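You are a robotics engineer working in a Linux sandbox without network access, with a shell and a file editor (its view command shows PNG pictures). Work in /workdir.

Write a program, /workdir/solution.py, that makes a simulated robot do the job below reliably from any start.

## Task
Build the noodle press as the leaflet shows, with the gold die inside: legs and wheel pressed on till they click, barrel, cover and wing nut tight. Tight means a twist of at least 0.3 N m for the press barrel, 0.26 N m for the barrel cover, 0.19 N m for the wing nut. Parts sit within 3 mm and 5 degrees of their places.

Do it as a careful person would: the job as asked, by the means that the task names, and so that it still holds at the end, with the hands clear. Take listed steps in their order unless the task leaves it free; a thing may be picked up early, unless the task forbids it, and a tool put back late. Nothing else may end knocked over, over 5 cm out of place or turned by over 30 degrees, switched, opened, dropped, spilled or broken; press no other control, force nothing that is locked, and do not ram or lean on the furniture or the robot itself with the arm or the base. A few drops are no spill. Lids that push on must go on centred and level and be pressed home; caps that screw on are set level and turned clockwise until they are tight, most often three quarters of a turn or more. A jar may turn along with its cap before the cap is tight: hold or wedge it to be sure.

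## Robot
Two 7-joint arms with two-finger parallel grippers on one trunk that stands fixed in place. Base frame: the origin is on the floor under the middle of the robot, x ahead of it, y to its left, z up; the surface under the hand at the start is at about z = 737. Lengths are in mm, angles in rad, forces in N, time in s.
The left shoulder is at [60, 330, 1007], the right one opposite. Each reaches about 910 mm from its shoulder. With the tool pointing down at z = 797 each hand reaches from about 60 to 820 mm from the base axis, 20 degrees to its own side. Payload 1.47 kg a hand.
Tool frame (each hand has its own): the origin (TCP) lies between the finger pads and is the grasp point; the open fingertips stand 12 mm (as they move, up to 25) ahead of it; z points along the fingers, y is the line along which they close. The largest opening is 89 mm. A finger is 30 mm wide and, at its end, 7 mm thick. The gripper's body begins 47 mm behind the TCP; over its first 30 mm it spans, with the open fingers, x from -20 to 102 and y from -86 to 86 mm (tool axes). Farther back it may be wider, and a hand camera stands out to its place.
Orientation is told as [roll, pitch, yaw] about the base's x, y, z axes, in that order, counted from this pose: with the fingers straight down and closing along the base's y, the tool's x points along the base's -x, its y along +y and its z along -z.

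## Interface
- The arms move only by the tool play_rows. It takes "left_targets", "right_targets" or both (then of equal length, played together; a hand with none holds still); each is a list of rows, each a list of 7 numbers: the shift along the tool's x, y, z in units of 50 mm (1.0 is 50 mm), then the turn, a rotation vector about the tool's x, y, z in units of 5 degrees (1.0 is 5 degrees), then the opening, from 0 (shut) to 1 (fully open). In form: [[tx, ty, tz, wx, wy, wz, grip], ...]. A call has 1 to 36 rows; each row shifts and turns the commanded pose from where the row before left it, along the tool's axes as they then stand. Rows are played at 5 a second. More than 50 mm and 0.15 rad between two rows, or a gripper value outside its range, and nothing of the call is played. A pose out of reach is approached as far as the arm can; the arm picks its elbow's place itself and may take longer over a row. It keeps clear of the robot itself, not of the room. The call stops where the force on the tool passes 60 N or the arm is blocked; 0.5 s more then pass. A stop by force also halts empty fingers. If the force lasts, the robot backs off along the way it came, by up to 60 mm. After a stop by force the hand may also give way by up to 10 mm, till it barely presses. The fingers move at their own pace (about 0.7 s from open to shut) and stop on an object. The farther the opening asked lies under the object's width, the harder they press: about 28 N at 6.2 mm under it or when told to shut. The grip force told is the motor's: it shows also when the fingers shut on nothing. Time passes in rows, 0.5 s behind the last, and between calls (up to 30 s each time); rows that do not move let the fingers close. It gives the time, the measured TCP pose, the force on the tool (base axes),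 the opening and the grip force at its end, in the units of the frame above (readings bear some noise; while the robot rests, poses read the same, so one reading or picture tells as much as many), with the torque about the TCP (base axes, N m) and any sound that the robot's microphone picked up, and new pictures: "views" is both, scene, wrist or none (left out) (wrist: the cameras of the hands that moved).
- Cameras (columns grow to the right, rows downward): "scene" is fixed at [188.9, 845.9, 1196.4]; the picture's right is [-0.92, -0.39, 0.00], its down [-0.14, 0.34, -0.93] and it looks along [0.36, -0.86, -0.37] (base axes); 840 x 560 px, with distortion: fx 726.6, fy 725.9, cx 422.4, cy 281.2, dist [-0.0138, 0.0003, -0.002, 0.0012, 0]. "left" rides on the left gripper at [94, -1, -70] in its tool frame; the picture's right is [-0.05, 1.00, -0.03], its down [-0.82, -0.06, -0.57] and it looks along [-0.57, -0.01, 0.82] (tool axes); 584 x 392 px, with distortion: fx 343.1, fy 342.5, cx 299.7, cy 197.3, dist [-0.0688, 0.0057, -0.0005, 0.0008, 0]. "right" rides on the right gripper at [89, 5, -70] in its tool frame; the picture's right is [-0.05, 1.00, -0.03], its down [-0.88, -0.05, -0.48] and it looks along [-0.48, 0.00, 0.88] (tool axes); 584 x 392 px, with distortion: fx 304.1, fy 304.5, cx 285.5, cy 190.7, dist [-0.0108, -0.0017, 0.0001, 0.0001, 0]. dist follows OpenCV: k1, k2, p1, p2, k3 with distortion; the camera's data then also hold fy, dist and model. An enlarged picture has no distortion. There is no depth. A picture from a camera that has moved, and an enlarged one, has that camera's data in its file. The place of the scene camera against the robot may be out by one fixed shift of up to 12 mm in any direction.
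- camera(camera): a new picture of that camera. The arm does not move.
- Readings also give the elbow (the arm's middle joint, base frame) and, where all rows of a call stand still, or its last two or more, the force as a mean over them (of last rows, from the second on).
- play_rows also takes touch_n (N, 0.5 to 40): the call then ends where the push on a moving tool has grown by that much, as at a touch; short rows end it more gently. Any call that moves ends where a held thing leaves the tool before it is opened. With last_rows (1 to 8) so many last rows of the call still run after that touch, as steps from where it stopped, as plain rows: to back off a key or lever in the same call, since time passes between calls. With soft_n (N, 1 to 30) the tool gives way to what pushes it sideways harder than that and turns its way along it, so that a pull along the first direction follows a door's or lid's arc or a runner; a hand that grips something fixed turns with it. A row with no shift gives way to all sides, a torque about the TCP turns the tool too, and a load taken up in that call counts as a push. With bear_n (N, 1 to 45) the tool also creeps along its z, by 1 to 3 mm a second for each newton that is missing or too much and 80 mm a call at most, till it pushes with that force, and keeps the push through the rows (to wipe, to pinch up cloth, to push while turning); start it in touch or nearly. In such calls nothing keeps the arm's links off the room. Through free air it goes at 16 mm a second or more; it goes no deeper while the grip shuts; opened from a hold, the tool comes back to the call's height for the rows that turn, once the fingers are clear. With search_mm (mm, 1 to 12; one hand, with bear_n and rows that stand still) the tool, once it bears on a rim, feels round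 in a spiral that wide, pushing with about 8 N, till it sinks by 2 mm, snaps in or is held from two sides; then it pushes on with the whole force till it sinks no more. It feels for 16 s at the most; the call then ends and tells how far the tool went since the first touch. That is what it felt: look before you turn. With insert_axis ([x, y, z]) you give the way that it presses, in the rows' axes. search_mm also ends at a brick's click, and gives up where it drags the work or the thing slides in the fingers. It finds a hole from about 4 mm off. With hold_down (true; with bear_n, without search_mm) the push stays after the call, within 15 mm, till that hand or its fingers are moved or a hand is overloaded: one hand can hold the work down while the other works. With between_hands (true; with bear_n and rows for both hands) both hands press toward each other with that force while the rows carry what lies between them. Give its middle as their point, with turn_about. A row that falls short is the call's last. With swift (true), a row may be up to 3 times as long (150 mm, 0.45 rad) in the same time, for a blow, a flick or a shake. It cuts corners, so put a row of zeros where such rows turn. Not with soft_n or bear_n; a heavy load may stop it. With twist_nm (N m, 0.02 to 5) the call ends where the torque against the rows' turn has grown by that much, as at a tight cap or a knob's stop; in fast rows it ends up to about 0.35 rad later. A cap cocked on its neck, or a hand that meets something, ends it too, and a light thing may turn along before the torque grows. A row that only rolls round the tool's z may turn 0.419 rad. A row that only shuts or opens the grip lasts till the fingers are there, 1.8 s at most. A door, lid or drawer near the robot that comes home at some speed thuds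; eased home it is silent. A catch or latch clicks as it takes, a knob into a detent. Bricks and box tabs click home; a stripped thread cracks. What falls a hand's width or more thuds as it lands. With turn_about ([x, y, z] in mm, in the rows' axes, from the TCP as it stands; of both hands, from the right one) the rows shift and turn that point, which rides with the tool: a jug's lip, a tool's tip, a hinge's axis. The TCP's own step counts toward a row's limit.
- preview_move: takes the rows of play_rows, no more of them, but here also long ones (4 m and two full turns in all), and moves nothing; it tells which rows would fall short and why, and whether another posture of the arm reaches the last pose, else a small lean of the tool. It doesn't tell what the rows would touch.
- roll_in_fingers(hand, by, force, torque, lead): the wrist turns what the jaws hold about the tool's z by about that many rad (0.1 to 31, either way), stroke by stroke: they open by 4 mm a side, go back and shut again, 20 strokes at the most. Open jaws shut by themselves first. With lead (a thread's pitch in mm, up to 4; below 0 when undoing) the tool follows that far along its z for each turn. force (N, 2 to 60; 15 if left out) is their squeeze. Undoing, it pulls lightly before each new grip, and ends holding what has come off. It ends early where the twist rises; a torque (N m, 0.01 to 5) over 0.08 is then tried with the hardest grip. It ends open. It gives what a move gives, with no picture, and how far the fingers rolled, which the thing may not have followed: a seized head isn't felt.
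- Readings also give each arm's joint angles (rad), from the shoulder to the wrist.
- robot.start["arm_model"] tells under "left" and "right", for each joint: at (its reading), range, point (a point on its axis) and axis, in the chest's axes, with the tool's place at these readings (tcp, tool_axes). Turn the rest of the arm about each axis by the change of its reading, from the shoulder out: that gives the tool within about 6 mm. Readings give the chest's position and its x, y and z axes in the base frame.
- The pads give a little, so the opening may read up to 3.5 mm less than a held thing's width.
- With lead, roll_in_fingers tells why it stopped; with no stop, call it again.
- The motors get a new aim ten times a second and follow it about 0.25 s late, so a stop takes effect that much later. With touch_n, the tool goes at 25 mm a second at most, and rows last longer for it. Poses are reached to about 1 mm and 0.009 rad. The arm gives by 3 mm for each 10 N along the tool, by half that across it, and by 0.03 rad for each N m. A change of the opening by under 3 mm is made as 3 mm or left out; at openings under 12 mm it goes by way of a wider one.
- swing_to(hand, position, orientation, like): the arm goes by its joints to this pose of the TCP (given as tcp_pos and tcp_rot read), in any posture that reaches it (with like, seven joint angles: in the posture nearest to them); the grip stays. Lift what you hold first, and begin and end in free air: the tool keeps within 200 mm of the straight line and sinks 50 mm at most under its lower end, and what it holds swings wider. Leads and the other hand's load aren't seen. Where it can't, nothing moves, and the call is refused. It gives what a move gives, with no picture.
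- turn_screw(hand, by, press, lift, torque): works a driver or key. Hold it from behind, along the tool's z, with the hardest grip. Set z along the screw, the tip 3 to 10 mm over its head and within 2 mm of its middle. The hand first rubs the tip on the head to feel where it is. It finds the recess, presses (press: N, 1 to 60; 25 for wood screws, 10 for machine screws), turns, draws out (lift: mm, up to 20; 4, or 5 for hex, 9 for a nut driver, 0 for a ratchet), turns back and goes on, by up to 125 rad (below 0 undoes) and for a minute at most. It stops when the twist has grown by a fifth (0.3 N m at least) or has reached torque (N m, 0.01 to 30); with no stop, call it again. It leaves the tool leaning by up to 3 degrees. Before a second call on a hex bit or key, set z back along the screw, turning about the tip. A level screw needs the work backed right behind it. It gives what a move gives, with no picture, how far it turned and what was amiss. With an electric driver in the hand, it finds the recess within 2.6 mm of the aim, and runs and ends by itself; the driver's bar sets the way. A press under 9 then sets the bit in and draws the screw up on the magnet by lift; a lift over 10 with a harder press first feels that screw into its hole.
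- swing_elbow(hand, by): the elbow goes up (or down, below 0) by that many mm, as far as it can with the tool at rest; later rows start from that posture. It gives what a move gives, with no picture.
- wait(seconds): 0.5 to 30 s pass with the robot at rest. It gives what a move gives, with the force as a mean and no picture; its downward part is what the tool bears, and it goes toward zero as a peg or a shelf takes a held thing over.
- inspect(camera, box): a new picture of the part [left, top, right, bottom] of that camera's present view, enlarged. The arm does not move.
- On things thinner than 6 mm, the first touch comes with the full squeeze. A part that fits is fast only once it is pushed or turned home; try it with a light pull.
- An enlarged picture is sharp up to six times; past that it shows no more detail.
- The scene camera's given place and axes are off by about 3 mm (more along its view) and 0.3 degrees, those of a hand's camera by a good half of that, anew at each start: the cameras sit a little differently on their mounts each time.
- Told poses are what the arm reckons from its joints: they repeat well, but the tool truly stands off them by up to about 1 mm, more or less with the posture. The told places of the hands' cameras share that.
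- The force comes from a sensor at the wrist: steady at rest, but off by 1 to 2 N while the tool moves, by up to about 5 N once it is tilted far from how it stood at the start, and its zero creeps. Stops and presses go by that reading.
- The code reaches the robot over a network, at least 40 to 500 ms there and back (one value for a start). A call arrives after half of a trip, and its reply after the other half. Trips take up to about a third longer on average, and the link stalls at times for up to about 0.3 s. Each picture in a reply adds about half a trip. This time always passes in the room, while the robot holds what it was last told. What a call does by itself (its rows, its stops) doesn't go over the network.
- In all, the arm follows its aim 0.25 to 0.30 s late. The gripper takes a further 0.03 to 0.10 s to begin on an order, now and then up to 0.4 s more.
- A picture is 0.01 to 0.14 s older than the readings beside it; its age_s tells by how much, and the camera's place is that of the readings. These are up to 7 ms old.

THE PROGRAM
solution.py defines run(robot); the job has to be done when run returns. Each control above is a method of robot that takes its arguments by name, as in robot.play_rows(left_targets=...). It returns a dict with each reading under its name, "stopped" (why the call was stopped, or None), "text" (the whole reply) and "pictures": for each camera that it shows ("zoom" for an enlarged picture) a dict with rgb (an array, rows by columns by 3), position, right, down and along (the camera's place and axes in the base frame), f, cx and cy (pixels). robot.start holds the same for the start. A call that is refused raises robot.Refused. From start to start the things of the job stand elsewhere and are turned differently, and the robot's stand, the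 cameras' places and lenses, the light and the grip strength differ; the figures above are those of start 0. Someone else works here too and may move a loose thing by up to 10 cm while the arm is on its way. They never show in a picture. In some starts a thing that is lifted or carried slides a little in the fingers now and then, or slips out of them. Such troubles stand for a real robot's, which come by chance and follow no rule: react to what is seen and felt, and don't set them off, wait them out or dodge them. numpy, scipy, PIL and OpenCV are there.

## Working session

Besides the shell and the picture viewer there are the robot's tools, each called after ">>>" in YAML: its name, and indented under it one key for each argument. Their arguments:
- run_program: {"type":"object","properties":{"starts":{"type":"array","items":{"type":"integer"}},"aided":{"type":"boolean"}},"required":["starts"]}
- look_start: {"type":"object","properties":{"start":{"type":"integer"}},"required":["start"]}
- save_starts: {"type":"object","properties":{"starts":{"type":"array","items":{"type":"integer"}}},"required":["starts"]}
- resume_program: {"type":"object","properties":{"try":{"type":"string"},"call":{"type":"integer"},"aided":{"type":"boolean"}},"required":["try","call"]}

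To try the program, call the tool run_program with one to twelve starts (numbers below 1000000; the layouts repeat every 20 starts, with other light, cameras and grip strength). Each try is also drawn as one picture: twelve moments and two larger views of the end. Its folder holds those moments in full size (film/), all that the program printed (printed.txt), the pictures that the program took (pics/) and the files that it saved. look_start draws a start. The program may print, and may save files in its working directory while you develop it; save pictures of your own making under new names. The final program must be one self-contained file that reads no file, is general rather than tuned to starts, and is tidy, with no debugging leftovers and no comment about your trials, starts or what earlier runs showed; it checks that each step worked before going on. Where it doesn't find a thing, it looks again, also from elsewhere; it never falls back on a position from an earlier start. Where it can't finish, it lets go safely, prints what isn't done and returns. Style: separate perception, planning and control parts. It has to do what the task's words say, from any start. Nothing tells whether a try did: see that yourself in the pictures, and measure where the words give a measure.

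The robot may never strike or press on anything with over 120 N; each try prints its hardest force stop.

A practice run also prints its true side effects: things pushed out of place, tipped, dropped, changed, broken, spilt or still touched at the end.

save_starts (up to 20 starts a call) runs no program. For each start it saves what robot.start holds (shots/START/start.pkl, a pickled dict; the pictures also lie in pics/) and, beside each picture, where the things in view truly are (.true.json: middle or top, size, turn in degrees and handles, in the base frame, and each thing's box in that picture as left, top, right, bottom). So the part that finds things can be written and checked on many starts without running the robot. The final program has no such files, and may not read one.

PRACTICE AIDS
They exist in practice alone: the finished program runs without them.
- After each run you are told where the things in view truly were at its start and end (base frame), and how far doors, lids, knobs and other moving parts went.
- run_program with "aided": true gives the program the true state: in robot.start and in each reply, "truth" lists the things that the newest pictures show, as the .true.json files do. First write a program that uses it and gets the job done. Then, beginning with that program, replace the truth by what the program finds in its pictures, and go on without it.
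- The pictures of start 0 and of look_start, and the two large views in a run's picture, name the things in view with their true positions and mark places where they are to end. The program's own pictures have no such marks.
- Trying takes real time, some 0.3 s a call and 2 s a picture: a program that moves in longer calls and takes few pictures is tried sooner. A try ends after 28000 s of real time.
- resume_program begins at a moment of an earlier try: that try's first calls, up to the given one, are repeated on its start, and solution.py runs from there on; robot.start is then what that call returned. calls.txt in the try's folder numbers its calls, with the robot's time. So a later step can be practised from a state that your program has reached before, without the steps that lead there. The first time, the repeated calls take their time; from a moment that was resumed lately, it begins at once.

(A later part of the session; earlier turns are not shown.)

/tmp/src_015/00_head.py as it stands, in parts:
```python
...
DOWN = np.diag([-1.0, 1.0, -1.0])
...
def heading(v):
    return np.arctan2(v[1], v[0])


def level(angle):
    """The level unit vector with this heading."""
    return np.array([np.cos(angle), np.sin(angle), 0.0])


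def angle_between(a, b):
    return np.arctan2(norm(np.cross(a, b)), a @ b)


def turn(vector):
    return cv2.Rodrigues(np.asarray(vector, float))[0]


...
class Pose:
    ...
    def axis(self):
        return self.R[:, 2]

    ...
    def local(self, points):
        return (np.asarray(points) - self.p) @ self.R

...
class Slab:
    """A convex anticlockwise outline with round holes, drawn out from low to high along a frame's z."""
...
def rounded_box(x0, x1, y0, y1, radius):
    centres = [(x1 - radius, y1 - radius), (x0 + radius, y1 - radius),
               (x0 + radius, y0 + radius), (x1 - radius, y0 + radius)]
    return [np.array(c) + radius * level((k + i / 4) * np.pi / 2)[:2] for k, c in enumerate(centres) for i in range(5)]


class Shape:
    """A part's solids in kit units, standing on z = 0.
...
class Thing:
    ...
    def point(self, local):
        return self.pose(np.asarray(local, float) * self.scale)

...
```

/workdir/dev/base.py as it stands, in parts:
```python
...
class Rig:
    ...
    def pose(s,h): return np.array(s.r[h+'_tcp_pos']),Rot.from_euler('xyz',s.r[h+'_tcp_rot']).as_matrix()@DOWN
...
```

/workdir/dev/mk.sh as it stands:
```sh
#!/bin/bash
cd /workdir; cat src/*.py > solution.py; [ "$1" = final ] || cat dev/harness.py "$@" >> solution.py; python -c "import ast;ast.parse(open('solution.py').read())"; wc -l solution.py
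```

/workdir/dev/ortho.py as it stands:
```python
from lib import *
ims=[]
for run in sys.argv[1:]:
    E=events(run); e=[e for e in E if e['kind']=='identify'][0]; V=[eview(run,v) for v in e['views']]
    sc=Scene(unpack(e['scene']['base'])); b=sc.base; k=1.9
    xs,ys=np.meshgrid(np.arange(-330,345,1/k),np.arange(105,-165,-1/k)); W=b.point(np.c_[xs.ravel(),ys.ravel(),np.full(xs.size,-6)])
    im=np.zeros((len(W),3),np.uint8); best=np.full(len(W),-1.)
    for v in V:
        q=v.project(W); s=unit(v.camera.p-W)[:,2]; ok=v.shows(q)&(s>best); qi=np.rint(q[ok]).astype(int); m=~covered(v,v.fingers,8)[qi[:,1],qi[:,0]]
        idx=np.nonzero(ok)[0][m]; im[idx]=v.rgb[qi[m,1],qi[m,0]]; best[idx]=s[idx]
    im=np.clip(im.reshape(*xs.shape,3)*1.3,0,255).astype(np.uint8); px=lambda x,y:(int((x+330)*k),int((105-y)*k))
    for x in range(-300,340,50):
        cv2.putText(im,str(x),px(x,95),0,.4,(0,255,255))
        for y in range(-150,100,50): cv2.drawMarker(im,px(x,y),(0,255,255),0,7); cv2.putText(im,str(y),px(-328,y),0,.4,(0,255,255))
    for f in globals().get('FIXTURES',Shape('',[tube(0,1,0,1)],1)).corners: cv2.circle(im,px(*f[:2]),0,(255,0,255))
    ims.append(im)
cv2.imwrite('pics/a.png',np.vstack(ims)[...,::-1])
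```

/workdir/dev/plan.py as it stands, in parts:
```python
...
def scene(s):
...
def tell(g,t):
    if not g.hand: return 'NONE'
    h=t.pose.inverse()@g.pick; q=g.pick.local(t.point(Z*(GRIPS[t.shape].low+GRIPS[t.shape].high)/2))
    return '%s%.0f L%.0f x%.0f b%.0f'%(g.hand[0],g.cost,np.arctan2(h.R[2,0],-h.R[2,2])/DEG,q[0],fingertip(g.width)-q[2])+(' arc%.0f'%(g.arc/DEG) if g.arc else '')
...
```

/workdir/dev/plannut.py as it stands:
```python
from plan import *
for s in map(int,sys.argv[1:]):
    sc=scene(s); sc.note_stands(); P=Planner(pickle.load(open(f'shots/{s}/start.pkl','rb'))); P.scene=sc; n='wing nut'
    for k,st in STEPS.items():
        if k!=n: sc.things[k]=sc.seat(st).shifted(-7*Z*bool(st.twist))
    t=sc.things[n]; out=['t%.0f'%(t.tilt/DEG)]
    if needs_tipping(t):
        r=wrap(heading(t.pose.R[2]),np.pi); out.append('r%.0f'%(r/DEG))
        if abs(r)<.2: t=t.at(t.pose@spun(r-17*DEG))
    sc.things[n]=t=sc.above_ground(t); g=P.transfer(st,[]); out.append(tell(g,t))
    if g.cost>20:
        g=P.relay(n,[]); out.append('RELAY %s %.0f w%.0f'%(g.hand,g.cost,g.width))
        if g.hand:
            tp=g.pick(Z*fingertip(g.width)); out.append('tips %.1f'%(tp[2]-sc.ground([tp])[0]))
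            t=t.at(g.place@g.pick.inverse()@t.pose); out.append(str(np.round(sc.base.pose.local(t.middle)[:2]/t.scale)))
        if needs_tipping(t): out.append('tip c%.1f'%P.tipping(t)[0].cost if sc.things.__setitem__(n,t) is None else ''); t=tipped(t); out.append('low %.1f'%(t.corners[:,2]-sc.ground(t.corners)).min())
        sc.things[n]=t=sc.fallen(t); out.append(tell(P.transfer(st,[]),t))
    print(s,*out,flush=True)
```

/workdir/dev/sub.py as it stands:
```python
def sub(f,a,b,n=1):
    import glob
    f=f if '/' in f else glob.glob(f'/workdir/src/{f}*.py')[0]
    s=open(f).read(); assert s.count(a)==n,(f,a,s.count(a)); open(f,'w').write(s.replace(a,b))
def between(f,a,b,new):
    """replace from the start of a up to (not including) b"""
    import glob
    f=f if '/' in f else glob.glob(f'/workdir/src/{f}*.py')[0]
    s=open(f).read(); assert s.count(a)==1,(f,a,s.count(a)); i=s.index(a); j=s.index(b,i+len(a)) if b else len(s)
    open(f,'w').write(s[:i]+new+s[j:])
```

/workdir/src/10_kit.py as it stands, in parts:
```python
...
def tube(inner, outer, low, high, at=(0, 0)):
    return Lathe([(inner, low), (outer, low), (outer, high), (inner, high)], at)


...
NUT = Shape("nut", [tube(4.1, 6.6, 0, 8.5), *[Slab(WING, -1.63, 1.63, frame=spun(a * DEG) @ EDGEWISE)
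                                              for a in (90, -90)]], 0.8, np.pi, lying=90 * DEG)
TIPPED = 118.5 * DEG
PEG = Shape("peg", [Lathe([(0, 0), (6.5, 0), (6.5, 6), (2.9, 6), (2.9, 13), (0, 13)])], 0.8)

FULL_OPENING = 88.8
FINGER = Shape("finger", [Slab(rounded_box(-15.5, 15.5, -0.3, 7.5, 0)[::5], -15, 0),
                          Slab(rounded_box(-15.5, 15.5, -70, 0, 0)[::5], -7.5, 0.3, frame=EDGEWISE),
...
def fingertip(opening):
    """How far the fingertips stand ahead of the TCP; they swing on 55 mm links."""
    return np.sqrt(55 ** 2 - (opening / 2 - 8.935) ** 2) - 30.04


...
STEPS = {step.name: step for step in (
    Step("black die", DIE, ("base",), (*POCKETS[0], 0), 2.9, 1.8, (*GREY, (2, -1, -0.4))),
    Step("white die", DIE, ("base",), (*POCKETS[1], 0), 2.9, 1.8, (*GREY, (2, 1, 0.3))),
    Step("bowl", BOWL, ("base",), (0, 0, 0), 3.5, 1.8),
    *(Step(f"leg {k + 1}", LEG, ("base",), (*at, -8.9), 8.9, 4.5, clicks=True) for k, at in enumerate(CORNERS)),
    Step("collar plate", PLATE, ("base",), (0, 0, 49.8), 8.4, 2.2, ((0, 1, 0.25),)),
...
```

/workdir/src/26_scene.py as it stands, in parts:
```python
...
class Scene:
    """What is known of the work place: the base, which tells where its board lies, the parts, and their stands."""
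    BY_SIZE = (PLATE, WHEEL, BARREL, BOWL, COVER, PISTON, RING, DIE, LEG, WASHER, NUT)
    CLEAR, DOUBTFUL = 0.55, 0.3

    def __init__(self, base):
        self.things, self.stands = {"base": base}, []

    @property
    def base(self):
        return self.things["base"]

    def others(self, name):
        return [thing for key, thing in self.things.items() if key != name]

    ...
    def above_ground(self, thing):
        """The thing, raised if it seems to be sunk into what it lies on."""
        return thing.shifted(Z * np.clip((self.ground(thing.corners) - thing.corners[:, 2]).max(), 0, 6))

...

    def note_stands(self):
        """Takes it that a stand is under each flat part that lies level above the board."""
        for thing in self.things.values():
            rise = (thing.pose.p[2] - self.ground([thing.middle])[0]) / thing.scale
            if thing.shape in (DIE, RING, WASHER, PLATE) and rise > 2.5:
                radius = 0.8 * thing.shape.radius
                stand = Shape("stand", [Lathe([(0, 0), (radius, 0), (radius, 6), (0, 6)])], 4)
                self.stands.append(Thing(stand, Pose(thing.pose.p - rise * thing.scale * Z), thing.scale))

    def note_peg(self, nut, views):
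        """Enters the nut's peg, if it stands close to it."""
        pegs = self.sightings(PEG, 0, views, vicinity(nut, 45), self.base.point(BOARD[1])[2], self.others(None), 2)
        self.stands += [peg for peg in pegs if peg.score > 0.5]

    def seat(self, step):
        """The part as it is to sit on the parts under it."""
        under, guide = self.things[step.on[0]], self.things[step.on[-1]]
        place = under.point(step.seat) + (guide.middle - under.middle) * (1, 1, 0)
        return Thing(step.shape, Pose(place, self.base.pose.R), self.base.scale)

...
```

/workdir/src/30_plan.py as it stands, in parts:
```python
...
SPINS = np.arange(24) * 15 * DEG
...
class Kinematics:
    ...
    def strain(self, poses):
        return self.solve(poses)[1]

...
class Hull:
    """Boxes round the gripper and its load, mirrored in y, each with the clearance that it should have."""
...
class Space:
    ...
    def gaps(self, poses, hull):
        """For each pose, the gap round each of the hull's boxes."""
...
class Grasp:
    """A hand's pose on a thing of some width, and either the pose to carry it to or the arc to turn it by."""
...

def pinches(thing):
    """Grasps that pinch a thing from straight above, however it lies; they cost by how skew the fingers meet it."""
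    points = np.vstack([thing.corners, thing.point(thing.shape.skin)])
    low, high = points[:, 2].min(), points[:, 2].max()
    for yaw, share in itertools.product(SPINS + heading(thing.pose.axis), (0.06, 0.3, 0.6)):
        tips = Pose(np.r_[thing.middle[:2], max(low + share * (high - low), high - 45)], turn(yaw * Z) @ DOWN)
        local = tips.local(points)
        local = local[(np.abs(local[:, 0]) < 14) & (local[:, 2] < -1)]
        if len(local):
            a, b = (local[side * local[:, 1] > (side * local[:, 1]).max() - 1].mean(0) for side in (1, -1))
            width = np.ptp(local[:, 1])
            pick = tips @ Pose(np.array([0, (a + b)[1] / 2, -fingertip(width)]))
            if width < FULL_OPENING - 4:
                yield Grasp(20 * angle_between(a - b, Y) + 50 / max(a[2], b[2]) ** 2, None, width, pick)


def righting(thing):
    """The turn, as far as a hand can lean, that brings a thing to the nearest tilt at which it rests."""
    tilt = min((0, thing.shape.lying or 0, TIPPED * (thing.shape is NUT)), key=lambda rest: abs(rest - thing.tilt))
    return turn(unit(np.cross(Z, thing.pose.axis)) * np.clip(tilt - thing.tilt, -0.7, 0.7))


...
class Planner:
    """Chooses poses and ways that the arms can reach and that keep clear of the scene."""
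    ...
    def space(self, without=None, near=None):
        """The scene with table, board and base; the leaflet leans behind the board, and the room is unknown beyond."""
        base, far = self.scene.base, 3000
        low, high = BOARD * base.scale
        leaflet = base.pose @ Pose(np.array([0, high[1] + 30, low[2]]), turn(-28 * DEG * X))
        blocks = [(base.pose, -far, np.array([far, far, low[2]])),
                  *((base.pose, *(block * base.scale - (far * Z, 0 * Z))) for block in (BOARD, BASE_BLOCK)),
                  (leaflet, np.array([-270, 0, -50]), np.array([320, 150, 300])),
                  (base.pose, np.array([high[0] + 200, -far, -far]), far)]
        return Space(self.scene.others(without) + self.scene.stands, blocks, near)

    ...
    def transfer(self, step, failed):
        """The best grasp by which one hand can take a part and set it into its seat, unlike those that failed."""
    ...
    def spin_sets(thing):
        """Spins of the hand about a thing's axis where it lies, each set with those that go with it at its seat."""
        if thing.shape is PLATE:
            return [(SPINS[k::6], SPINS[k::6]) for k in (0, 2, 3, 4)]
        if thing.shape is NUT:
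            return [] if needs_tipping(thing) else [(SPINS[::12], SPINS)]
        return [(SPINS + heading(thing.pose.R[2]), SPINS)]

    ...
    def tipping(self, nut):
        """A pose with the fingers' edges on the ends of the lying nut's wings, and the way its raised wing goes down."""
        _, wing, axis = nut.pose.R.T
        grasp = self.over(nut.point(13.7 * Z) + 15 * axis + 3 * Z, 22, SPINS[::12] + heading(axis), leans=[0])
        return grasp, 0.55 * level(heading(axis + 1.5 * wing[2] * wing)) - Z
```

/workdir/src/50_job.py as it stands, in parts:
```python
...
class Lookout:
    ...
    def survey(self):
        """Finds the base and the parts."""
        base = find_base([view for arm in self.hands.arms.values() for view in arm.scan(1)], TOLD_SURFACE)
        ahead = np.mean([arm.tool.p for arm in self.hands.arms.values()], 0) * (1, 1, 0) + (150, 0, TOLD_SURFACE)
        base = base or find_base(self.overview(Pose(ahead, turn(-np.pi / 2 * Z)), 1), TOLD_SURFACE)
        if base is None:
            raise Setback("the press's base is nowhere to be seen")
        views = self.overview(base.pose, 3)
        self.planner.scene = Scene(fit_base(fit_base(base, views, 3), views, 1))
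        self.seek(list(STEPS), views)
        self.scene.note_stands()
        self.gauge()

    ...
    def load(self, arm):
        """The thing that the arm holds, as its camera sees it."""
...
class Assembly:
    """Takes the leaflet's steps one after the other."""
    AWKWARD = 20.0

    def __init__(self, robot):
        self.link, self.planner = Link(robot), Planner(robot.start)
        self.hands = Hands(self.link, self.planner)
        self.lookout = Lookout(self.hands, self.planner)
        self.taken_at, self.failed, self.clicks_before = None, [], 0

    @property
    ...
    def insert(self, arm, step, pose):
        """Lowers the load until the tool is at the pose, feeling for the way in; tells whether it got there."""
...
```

View /workdir/pics/a.png

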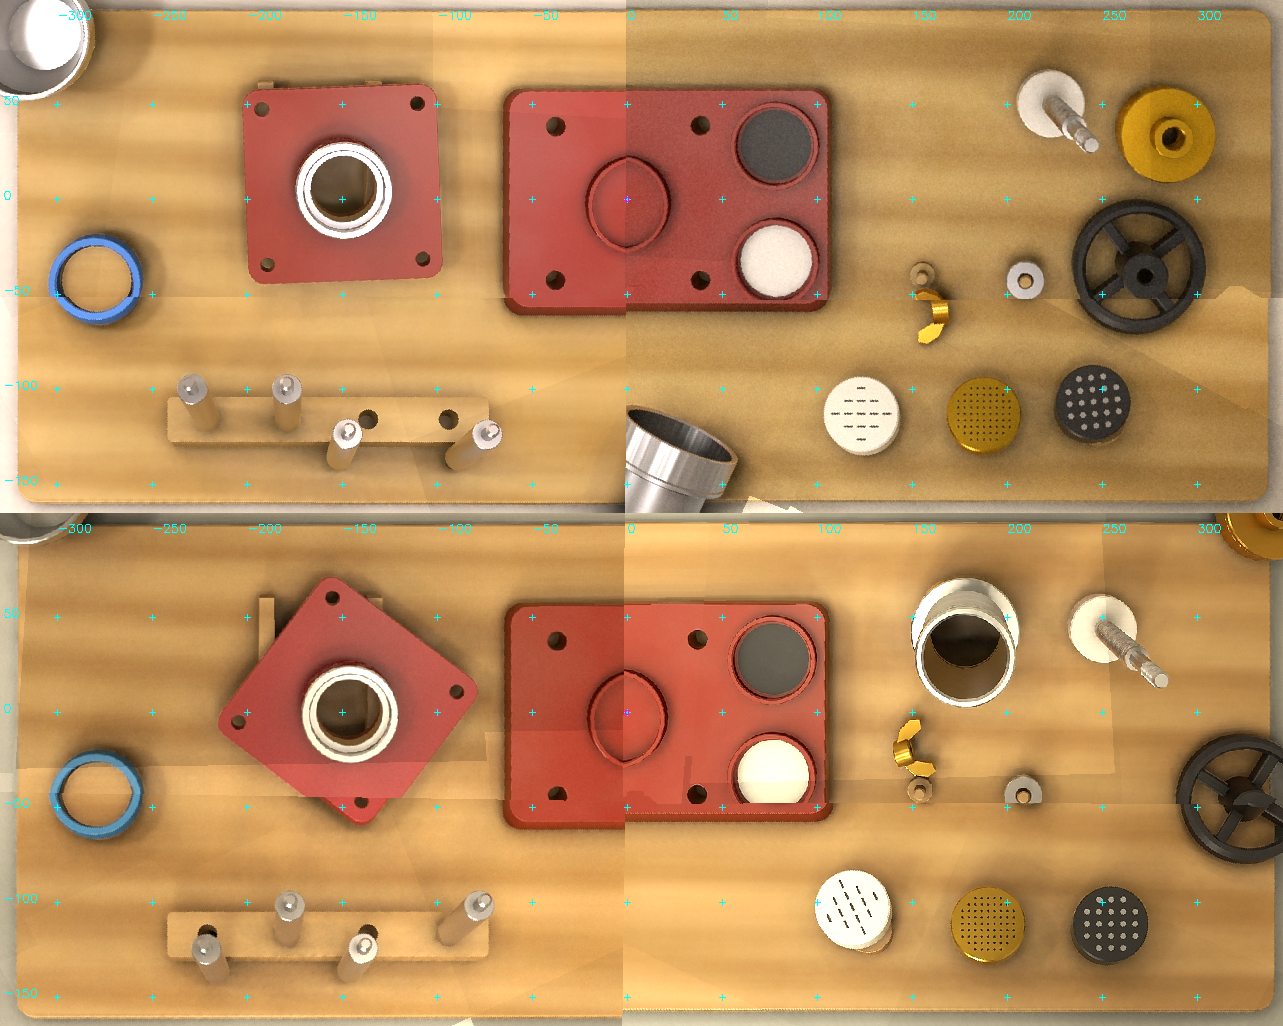

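```bash
cd /workdir; export OMP_NUM_THREADS=1 OPENBLAS_NUM_THREADS=1; cat > /tmp/f.py <<'EOF'
import sys; sys.path.insert(0,'dev')
from plan import *
R={}
for s in range(20):
    if s in(3,17): continue
    sc=scene(s)
    for n,t in [*sc.things.items(),*[('peg',p) for p in sc.stands[:1]]]: R.setdefault(n[:5] if 'leg' not in n else 'leg',[]).append(sc.base.pose.local(t.pose.p)/sc.base.scale)
for n in ('white','gold ','black','seali','washe','peg','colla'):
    a=np.array(R[n]); print(n,len(a),np.median(a,0).round(1),np.percentile(np.abs(a-np.median(a,0)),[50,100],axis=0).round(1).tolist())
a=np.array(R['leg']); a=a[a[:,2]>-10.2]; print('leg',[(np.median(a[np.abs(a[:,0]-x)<15],0).round(1),np.ptp(a[np.abs(a[:,0]-x)<15],axis=0).round(1)) for x in (-221,-94)])
EOF
python /tmp/f.py; sed -i "s/=='identify'\]\[0\]/=='identify'][-1]/" dev/ortho.py; python dev/ortho.py 016_start40
```

```text
white 18 [ 125.3 -116.5   -5. ] [[0.5, 0.5, 0.2], [11.0, 9.8, 0.7]]
gold  18 [ 187.4 -116.3   -5. ] [[0.6, 0.5, 0.2], [9.9, 6.3, 0.7]]
black 18 [ 250.  -116.5   -5. ] [[0.3, 0.8, 0.2], [11.1, 6.1, 0.7]]
seali 18 [-278.8  -41.2   -5. ] [[0.6, 0.5, 0.3], [2.2, 1.1, 0.5]]
washe 18 [208.4 -41.5  -5. ] [[0.3, 0.4, 0.3], [1.3, 1.2, 0.6]]
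peg 7 [154.9 -41.5 -16. ] [[0.4, 0.9, 1.2], [1.0, 1.5, 5.4]]
colla 18 [-163.8   10.    -1.6] [[8.0, 4.5, 0.2], [21.0, 23.9, 0.8]]
leg [(array([-220.9, -116.3,   -8.8]), array([3.2, 2. , 1.1])), (array([ -95.8, -116.3,   -8.7]), array([1.9, 2.1, 1.2]))]
```

View /workdir/pics/a.png

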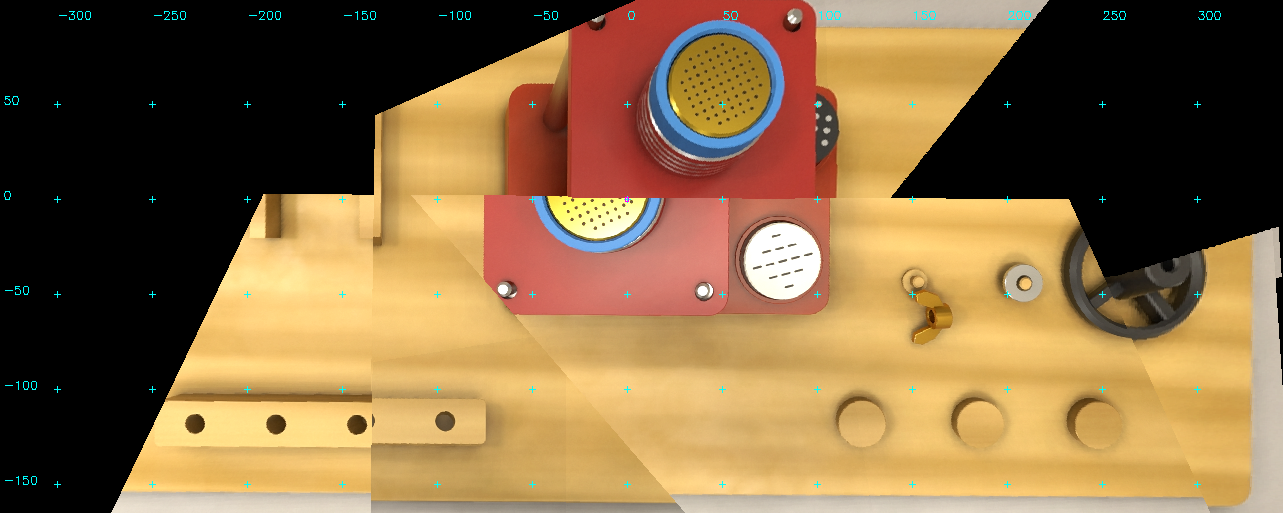

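```bash
cd /workdir/dev && cat > /tmp/e7.py <<'EOF'
from sub import *
between('10','PEG = Shape(','\nFULL_OPENING','''STANDS = Shape("stands", [Slab(rounded_box(-243, -73, -128, -105, 0)[::5], -11.7, 0.1),
                          *[Slab(rounded_box(x - 4, x + 4, -21, 62, 0)[::5], -11.7, -1.6) for x in (-191, -133)],
                          *[tube(0, 12.5, -11.7, -5, (x, -116.4)) for x in (125, 187.5, 250)],
                          *[tube(0, r, -11.7, top, (x, -41.5)) for x in (154.5, 208.4) for r, top in ((6.6, -5), (3, 1))],
                          tube(0, 19.5, -11.7, -5, (-278.8, -41.5))], 3)
''')
between('26','    def note_stands','    def seat(','')
sub('26','''        self.things, self.stands = {"base": base}, []''','''        self.things = {"base": base}''')
sub('26','the base, which tells where its board lies, the parts, and their stands.','the base, which tells where its board lies, and the parts.')
sub('30','self.scene.others(without) + self.scene.stands,','[*self.scene.others(without), replace(base, shape=STANDS)],')
sub('50','        self.scene.note_stands()\n','')
sub('50','''            if thing.shape is NUT:
                self.scene.note_peg(thing, views)
''','')
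sub('/workdir/dev/plan.py','sc.note_stands(); ','')
sub('/workdir/dev/plannut.py','sc.note_stands(); ','')
EOF
PYTHONPATH=. python /tmp/e7.py; cd ..; dev/mk.sh dev/ex1.py; python dev/lint.py | head -3; export OMP_NUM_THREADS=1 OPENBLAS_NUM_THREADS=1; (python dev/plannut.py 0 1 2 5 & python dev/plan.py 0 4 19; wait) 2>&1 | sort -n
```

```text
2132 solution.py
undefined set()
unused ['__matmul__', '__call__']
long [(349, 122), (1156, 121), (1361, 122), (1391, 121)]

                                 ~~~~~~^^^
                                 ~~~~~~^^^
                                ~~~~~~~~~^^^^^^^^^^^^^^
                                ~~~~~~~~~^^^^^^^^^^^^^^
    def unpack(e): return Thing(globals()[e[0].upper()],Pose(e[1],e[2]),e[3],e[4])
    def unpack(e): return Thing(globals()[e[0].upper()],Pose(e[1],e[2]),e[3],e[4])
    sc=Scene(None); sc.things={n:unpack(e) for n,e in pickle.load(open(f,'rb')).items()}; sc.stands=[sc.things.pop(n) for n in list(sc.things) if 'peg' in n]; return sc
    sc=scene(s); P=Planner(pickle.load(open(f'shots/{s}/start.pkl','rb'))); P.scene=sc; n='wing nut'
  File "/workdir/dev/lib.py", line 93, in unpack
  File "/workdir/dev/lib.py", line 93, in unpack
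  File "/workdir/dev/plan.py", line 6, in scene
  File "/workdir/dev/plannut.py", line 3, in <module>
0 e); sc.things={n:unpack(e) for n,e in pickle.load(open(f,'rb')).items()}; sc.stands=[sc.things.pop(n) for n in list(sc.things) if 'peg' in n]; return sc
KeyError: 'PEG'
KeyError: 'PEG'
Traceback (most recent call last):
4 15 barrel t97 r13 L90 b8; wing nut t118 l15 L90 x8 b2; B l1 L-75  h-105
19 14 barrel t97 r20 L100 b6; RELAY None 30 w0; wing nut t90 NONE; RELAY left 5 w35; B l1 L-75  h-105
```

```bash
cd /workdir; sed -i 's/nut.point(13.7 \* Z) + 15 \* axis/nut.point(13 * Z) + 15 * axis/' src/30_plan.py; sed -i "s/pickle.load(open(f,'rb')).items()}; sc.stands=.*; return sc/pickle.load(open(f,'rb')).items() if 'peg' not in n}; return sc/" dev/plan.py; dev/mk.sh dev/ex1.py;  export OMP_NUM_THREADS=1 OPENBLAS_NUM_THREADS=1; cat > /tmp/b.py <<'EOF'
import sys; sys.path.insert(0,'dev')
from plan import *
for s in map(int,sys.argv[1:]):
    sc=scene(s); n='barrel'; P=Planner(pickle.load(open(f'shots/{s}/start.pkl','rb'))); P.scene=sc
    for k,st in STEPS.items():
        if k==n: break
        sc.things[k]=sc.seat(st)
    t=sc.things[n]=sc.above_ground(sc.things[n]); g=P.transfer(st,[]); hull=Hull(g.opening,g.width)
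    print(s,tell(g,t),(sc.base.pose.local(t.middle)/t.scale).round(),(t.pose.axis@sc.base.pose.R).round(1),'tool',(g.pick.axis@sc.base.pose.R).round(2),'gaps',P.space(n,t.middle).gaps([g.pick],hull)[0].round()[:6],P.space(n,sc.seat(st).middle).gaps([g.place],hull)[0].round()[5:],P.arms[g.hand].strain([g.pick,g.place]))
EOF
(python dev/plannut.py 0 1 2 5 & python /tmp/b.py 0 4 11 12 13 14 16 18 19; wait) 2>&1 | sort -n
```

```text
2132 solution.py
0 r10 L70 x-12 b12 [  23. -161.   10.] [-0.5 -0.8 -0.3] tool [ 0.3   0.48 -0.82] gaps [ 5.  8. 16. 25. 46. 63.] [ 53.  65.  85. 114. 112.] [0.85 0.81]
0 t90 r17 NONE RELAY right 7 w20 tips 0.9 [180.  20.] tip c3.8 low 0.0 r16 L118 x-8 b2
1 t90 r1 NONE RELAY right 4 w19 tips 3.0 [-180.  -60.] tip c3.7 low -0.0 l17 L118 x-8 b2
2 t90 r1 NONE RELAY left 12 w16 tips 9.4 [-160.  -60.] tip c3.9 low 0.0 r19 L118 x-0 b2
4 r13 L90 x-0 b8 [ -25. -112.   14.] [-0.1  1.  -0.1] tool [ 0.27 -0.1  -0.96] gaps [10. 12. 16. 22. 27. 27.] [ 24.  27.  64. 114.  77.] [0.09 1.13]
5 t88 r-18 NONE RELAY right 20 w16 tips 9.5 [180.  20.] tip c4.0 low 0.0 r16 L118 x-8 b2
11 l10 L70 x0 b16 [159.  33.  14.] [-0.3 -0.9 -0.1] tool [ 0.14  0.43 -0.89] gaps [ 7.  8. 11. 10. 24. 24.] [ 42.  49.  76. 102. 111.] [1.25 0.87]
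12 r12 L90 x0 b12 [152.  56.  14.] [-0.2 -1.  -0.1] tool [ 0.27  0.08 -0.96] gaps [ 6.  9.  9.  7. 30. 27.] [ 26.  30.  64. 114.  78.] [1.54 1.1 ]
13 r11 L80 x0 b11 [166.  18.  14.] [-0.9  0.4 -0.1] tool [ 0.16 -0.35 -0.92] gaps [ 4.  6. 16. 29. 36. 31.] [ 37.  45.  71. 108. 103.] [0.08 1.04]
14 r9 L90 x-0 b16 [166.  68.  14.] [-0.3 -0.9 -0.1] tool [ 0.04  0.11 -0.99] gaps [ 9. 12. 18. 20. 43. 60.] [ 21.  20.  61. 112.  78.] [1.07 1.17]
16 r9 L90 x-0 b17 [165.  44.  14.] [ 1.  -0.1 -0.1] tool [-0.12  0.01 -0.99] gaps [11. 13. 25. 29. 35. 17.] [ 25.  24.  62. 115.  79.] [0.4  1.12]
18 l8 L80 x-0 b16 [174.  16.  14.] [ 0.3 -0.9 -0.1] tool [-0.09  0.28 -0.96] gaps [ 8.  9. 18. 16. 39. 26.] [ 31.  34.  70. 107.  96.] [0.41 0.97]
19 r20 L100 x-0 b6 [149.  64.  13.] [-0.   1.  -0.1] tool [ 0.25  0.07 -0.96] gaps [12. 13. 11.  1. 20. 18.] [ 13.  19.  51. 108.  19.] [0.18 1.38]
```

```bash
cd /workdir/dev && cat > /tmp/e8.py <<'EOF'
from sub import *
between('30','def pinches','def righting','''def pinches(thing):
    """Grasps that pinch a thing from straight above, however it lies; skew, shallow and lopsided ones cost more."""
    points = np.vstack([thing.corners, thing.point(thing.shape.skin)])
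    low, high = points[:, 2].min(), points[:, 2].max()
    for yaw, share, aside in itertools.product(SPINS + heading(thing.pose.axis), (0.06, 0.3, 0.6), (0, -0.6, 0.6)):
        spot = thing.middle + aside * thing.extent * level(yaw)
        tips = Pose(np.r_[spot[:2], max(low + share * (high - low), high - 45)], turn(yaw * Z) @ DOWN)
        local = tips.local(points)
        local = local[(np.abs(local[:, 0]) < 14) & (local[:, 2] < -1)]
        width = np.ptp(local[:, 1]) if len(local) else 0
        if 4 < width < FULL_OPENING - 4:
            a, b = (local[side * local[:, 1] > (side * local[:, 1]).max() - 1].mean(0) for side in (1, -1))
            cost = 20 * angle_between(a - b, Y) + 50 / max(a[2], b[2]) ** 2 + 5 * abs(aside)
            yield Grasp(cost, None, width, tips @ Pose(np.array([0, (a + b)[1] / 2, -fingertip(width)])))


''')
sub('50','AWKWARD = 20.0','AWKWARD = 18.0')
EOF
PYTHONPATH=. python /tmp/e8.py; cd ..; dev/mk.sh dev/ex1.py; export OMP_NUM_THREADS=1 OPENBLAS_NUM_THREADS=1; (python dev/plannut.py 0 1 2 5 8 14 & python dev/plan.py 19; wait) 2>&1 | sort -n
```

```text
2132 solution.py
0 t90 r17 NONE RELAY right 7 w20 tips 0.9 [180.  20.] tip c3.8 low 0.0 r16 L118 x-8 b2
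1 t90 r1 NONE RELAY right 4 w19 tips 3.0 [-180.  -60.] tip c3.7 low -0.0 l17 L118 x-8 b2
2 t90 r1 NONE RELAY left 12 w16 tips 9.4 [-160.  -60.] tip c3.9 low 0.0 r19 L118 x-0 b2
5 t88 r-18 NONE RELAY right 9 w10 tips 9.5 [180.  20.] tip c4.0 low 0.0 r16 L118 x-8 b2
8 t91 r-1 NONE RELAY right 11 w15 tips 9.2 [-160.  -60.] tip c3.4 low -0.0 r16 L118 x-8 b2
14 t89 r1 NONE RELAY right 11 w30 tips 1.3 [180.  20.] tip c3.7 low 0.0 r16 L118 x-8 b2
19 13 barrel t97 r20 L100 b6; RELAY None 30 w0; wing nut t90 NONE; RELAY left 5 w35; B l1 L-75  h-105
```

```bash
cd /workdir && ls && ls runs | tail -20 && wc -l src/*.py && cat dev/mk.sh && cat dev/ex1.py && cat dev/tipstat.py
```

```text
dev
pics
runs
shots
solution.py
src
start0
015_start29
015_start31
016_start40
016_start45
016_start50
017_start27
017_start50
017_start52
018_start0
018_start1
018_start12
018_start13
018_start14
018_start15
018_start19
018_start2
018_start24
018_start5
018_start50
018_start8
  299 src/00_head.py
  125 src/10_kit.py
  182 src/20_fit.py
   51 src/22_camera.py
  160 src/24_search.py
  159 src/26_scene.py
  418 src/30_plan.py
  228 src/40_control.py
  398 src/50_job.py
 2020 total
#!/bin/bash
cd /workdir; cat src/*.py > solution.py; [ "$1" = final ] || cat dev/harness.py "$@" >> solution.py; python -c "import ast;ast.parse(open('solution.py').read())"; wc -l solution.py
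_seat=Scene.seat
Scene.seat=lambda self,step: Thing(NUT,self.base.pose.shifted(280*Z),self.base.scale) if step.shape is NUT else _seat(self,step)
@_wrap(Planner,'relay')
def _(old,self,n,*a): g=old(self,n,*a); print('relay c%.0f w%.0f'%(g.cost,g.width),end=' '); _S['setbacks'].pop(); return g
def _build(self):
    self.lookout.survey(); st=STEPS['wing nut']; n=_S['step']=st.name
    for k in range(4):
        _log('== trial',k)
        try:
            self.lookout.locate(n); print('t%.0f'%(self.scene.things[n].tilt/DEG),end=' ')
            g=self.choose_grasp(st); print('t%.0f c%.0f'%(self.scene.things[n].tilt/DEG,g.cost),end=' ')
            if k%2==0 and g.hand: g=replace(self.planner.relay(n,[]),cost=0); arm=self.take(n,g); h=arm.held; self.lay_down(arm,n,g.place.turned(turn(unit(np.cross(Z,h.pose.axis))*-.5),g.place(24*Z))); print(end='| '); continue
            arm=self.take(n,g); h=self.lookout.load(arm); print('w',arm.opening,'skew %.0f'%(np.arcsin(arm.load.pose.R[1,0])/DEG),end=' | ')
            self.lay_down(arm,n,self.taken_at.turned(turn(unit(np.cross(Z,h.pose.axis))*-.45*(h.tilt>1.8)),self.taken_at(20*Z)))
        except Setback as e:
            print('FAIL',str(e)[:22],end=' | ')
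            for arm in self.hands.arms.values(): self.empty(arm,n)
Assembly.build=_build
_S['tell']=0
from lib import *
import re
out=[]
for run in sorted(glob.glob(f'runs/{sys.argv[1]}_*')):
    L=open(run+'/log.txt').read().split('\n'); E={e['views'][0]['id']:e for e in events(run[5:]) if e['kind']=='track'}
    g=None
    for i,l in enumerate(L):
        m=re.match(r'  \. (\d+) \S+ play ([lr]) (\d+) touch_n=2 \[([^]]*)\] \[([^]]*)\].* w (\S+)',l)
        if not m: continue
        p=np.array(m[4].split(),float); z=p[2]-fingertip(float(m[6]))
        if int(m[3])<12: g=z; continue
        e=E[max(k for k in E if k<int(m[1]))]; t=unpack(e['thing']); tr=[k for k in e['truth'] if 'nut' in k['name']][0]
        a=level(heading(t.pose.axis)); res=[x for x in L[i:] if 'recognise' in x][0]
        yaw=float(m[5].split()[2]); row=re.search(r'stopped in row (\d+)',l)
        out.append(((p-t.middle)@a,(p-tr['centre'])@a,z-(g or np.nan),np.cos(yaw-heading(a)),re.search(r' T(\d+)',res)[1],run[14:]+m[2]))
print(' | '.join('%.1f %.1f h%.1f %+.0f %s %s'%o for o in sorted(out,key=lambda o:o[0])))
```

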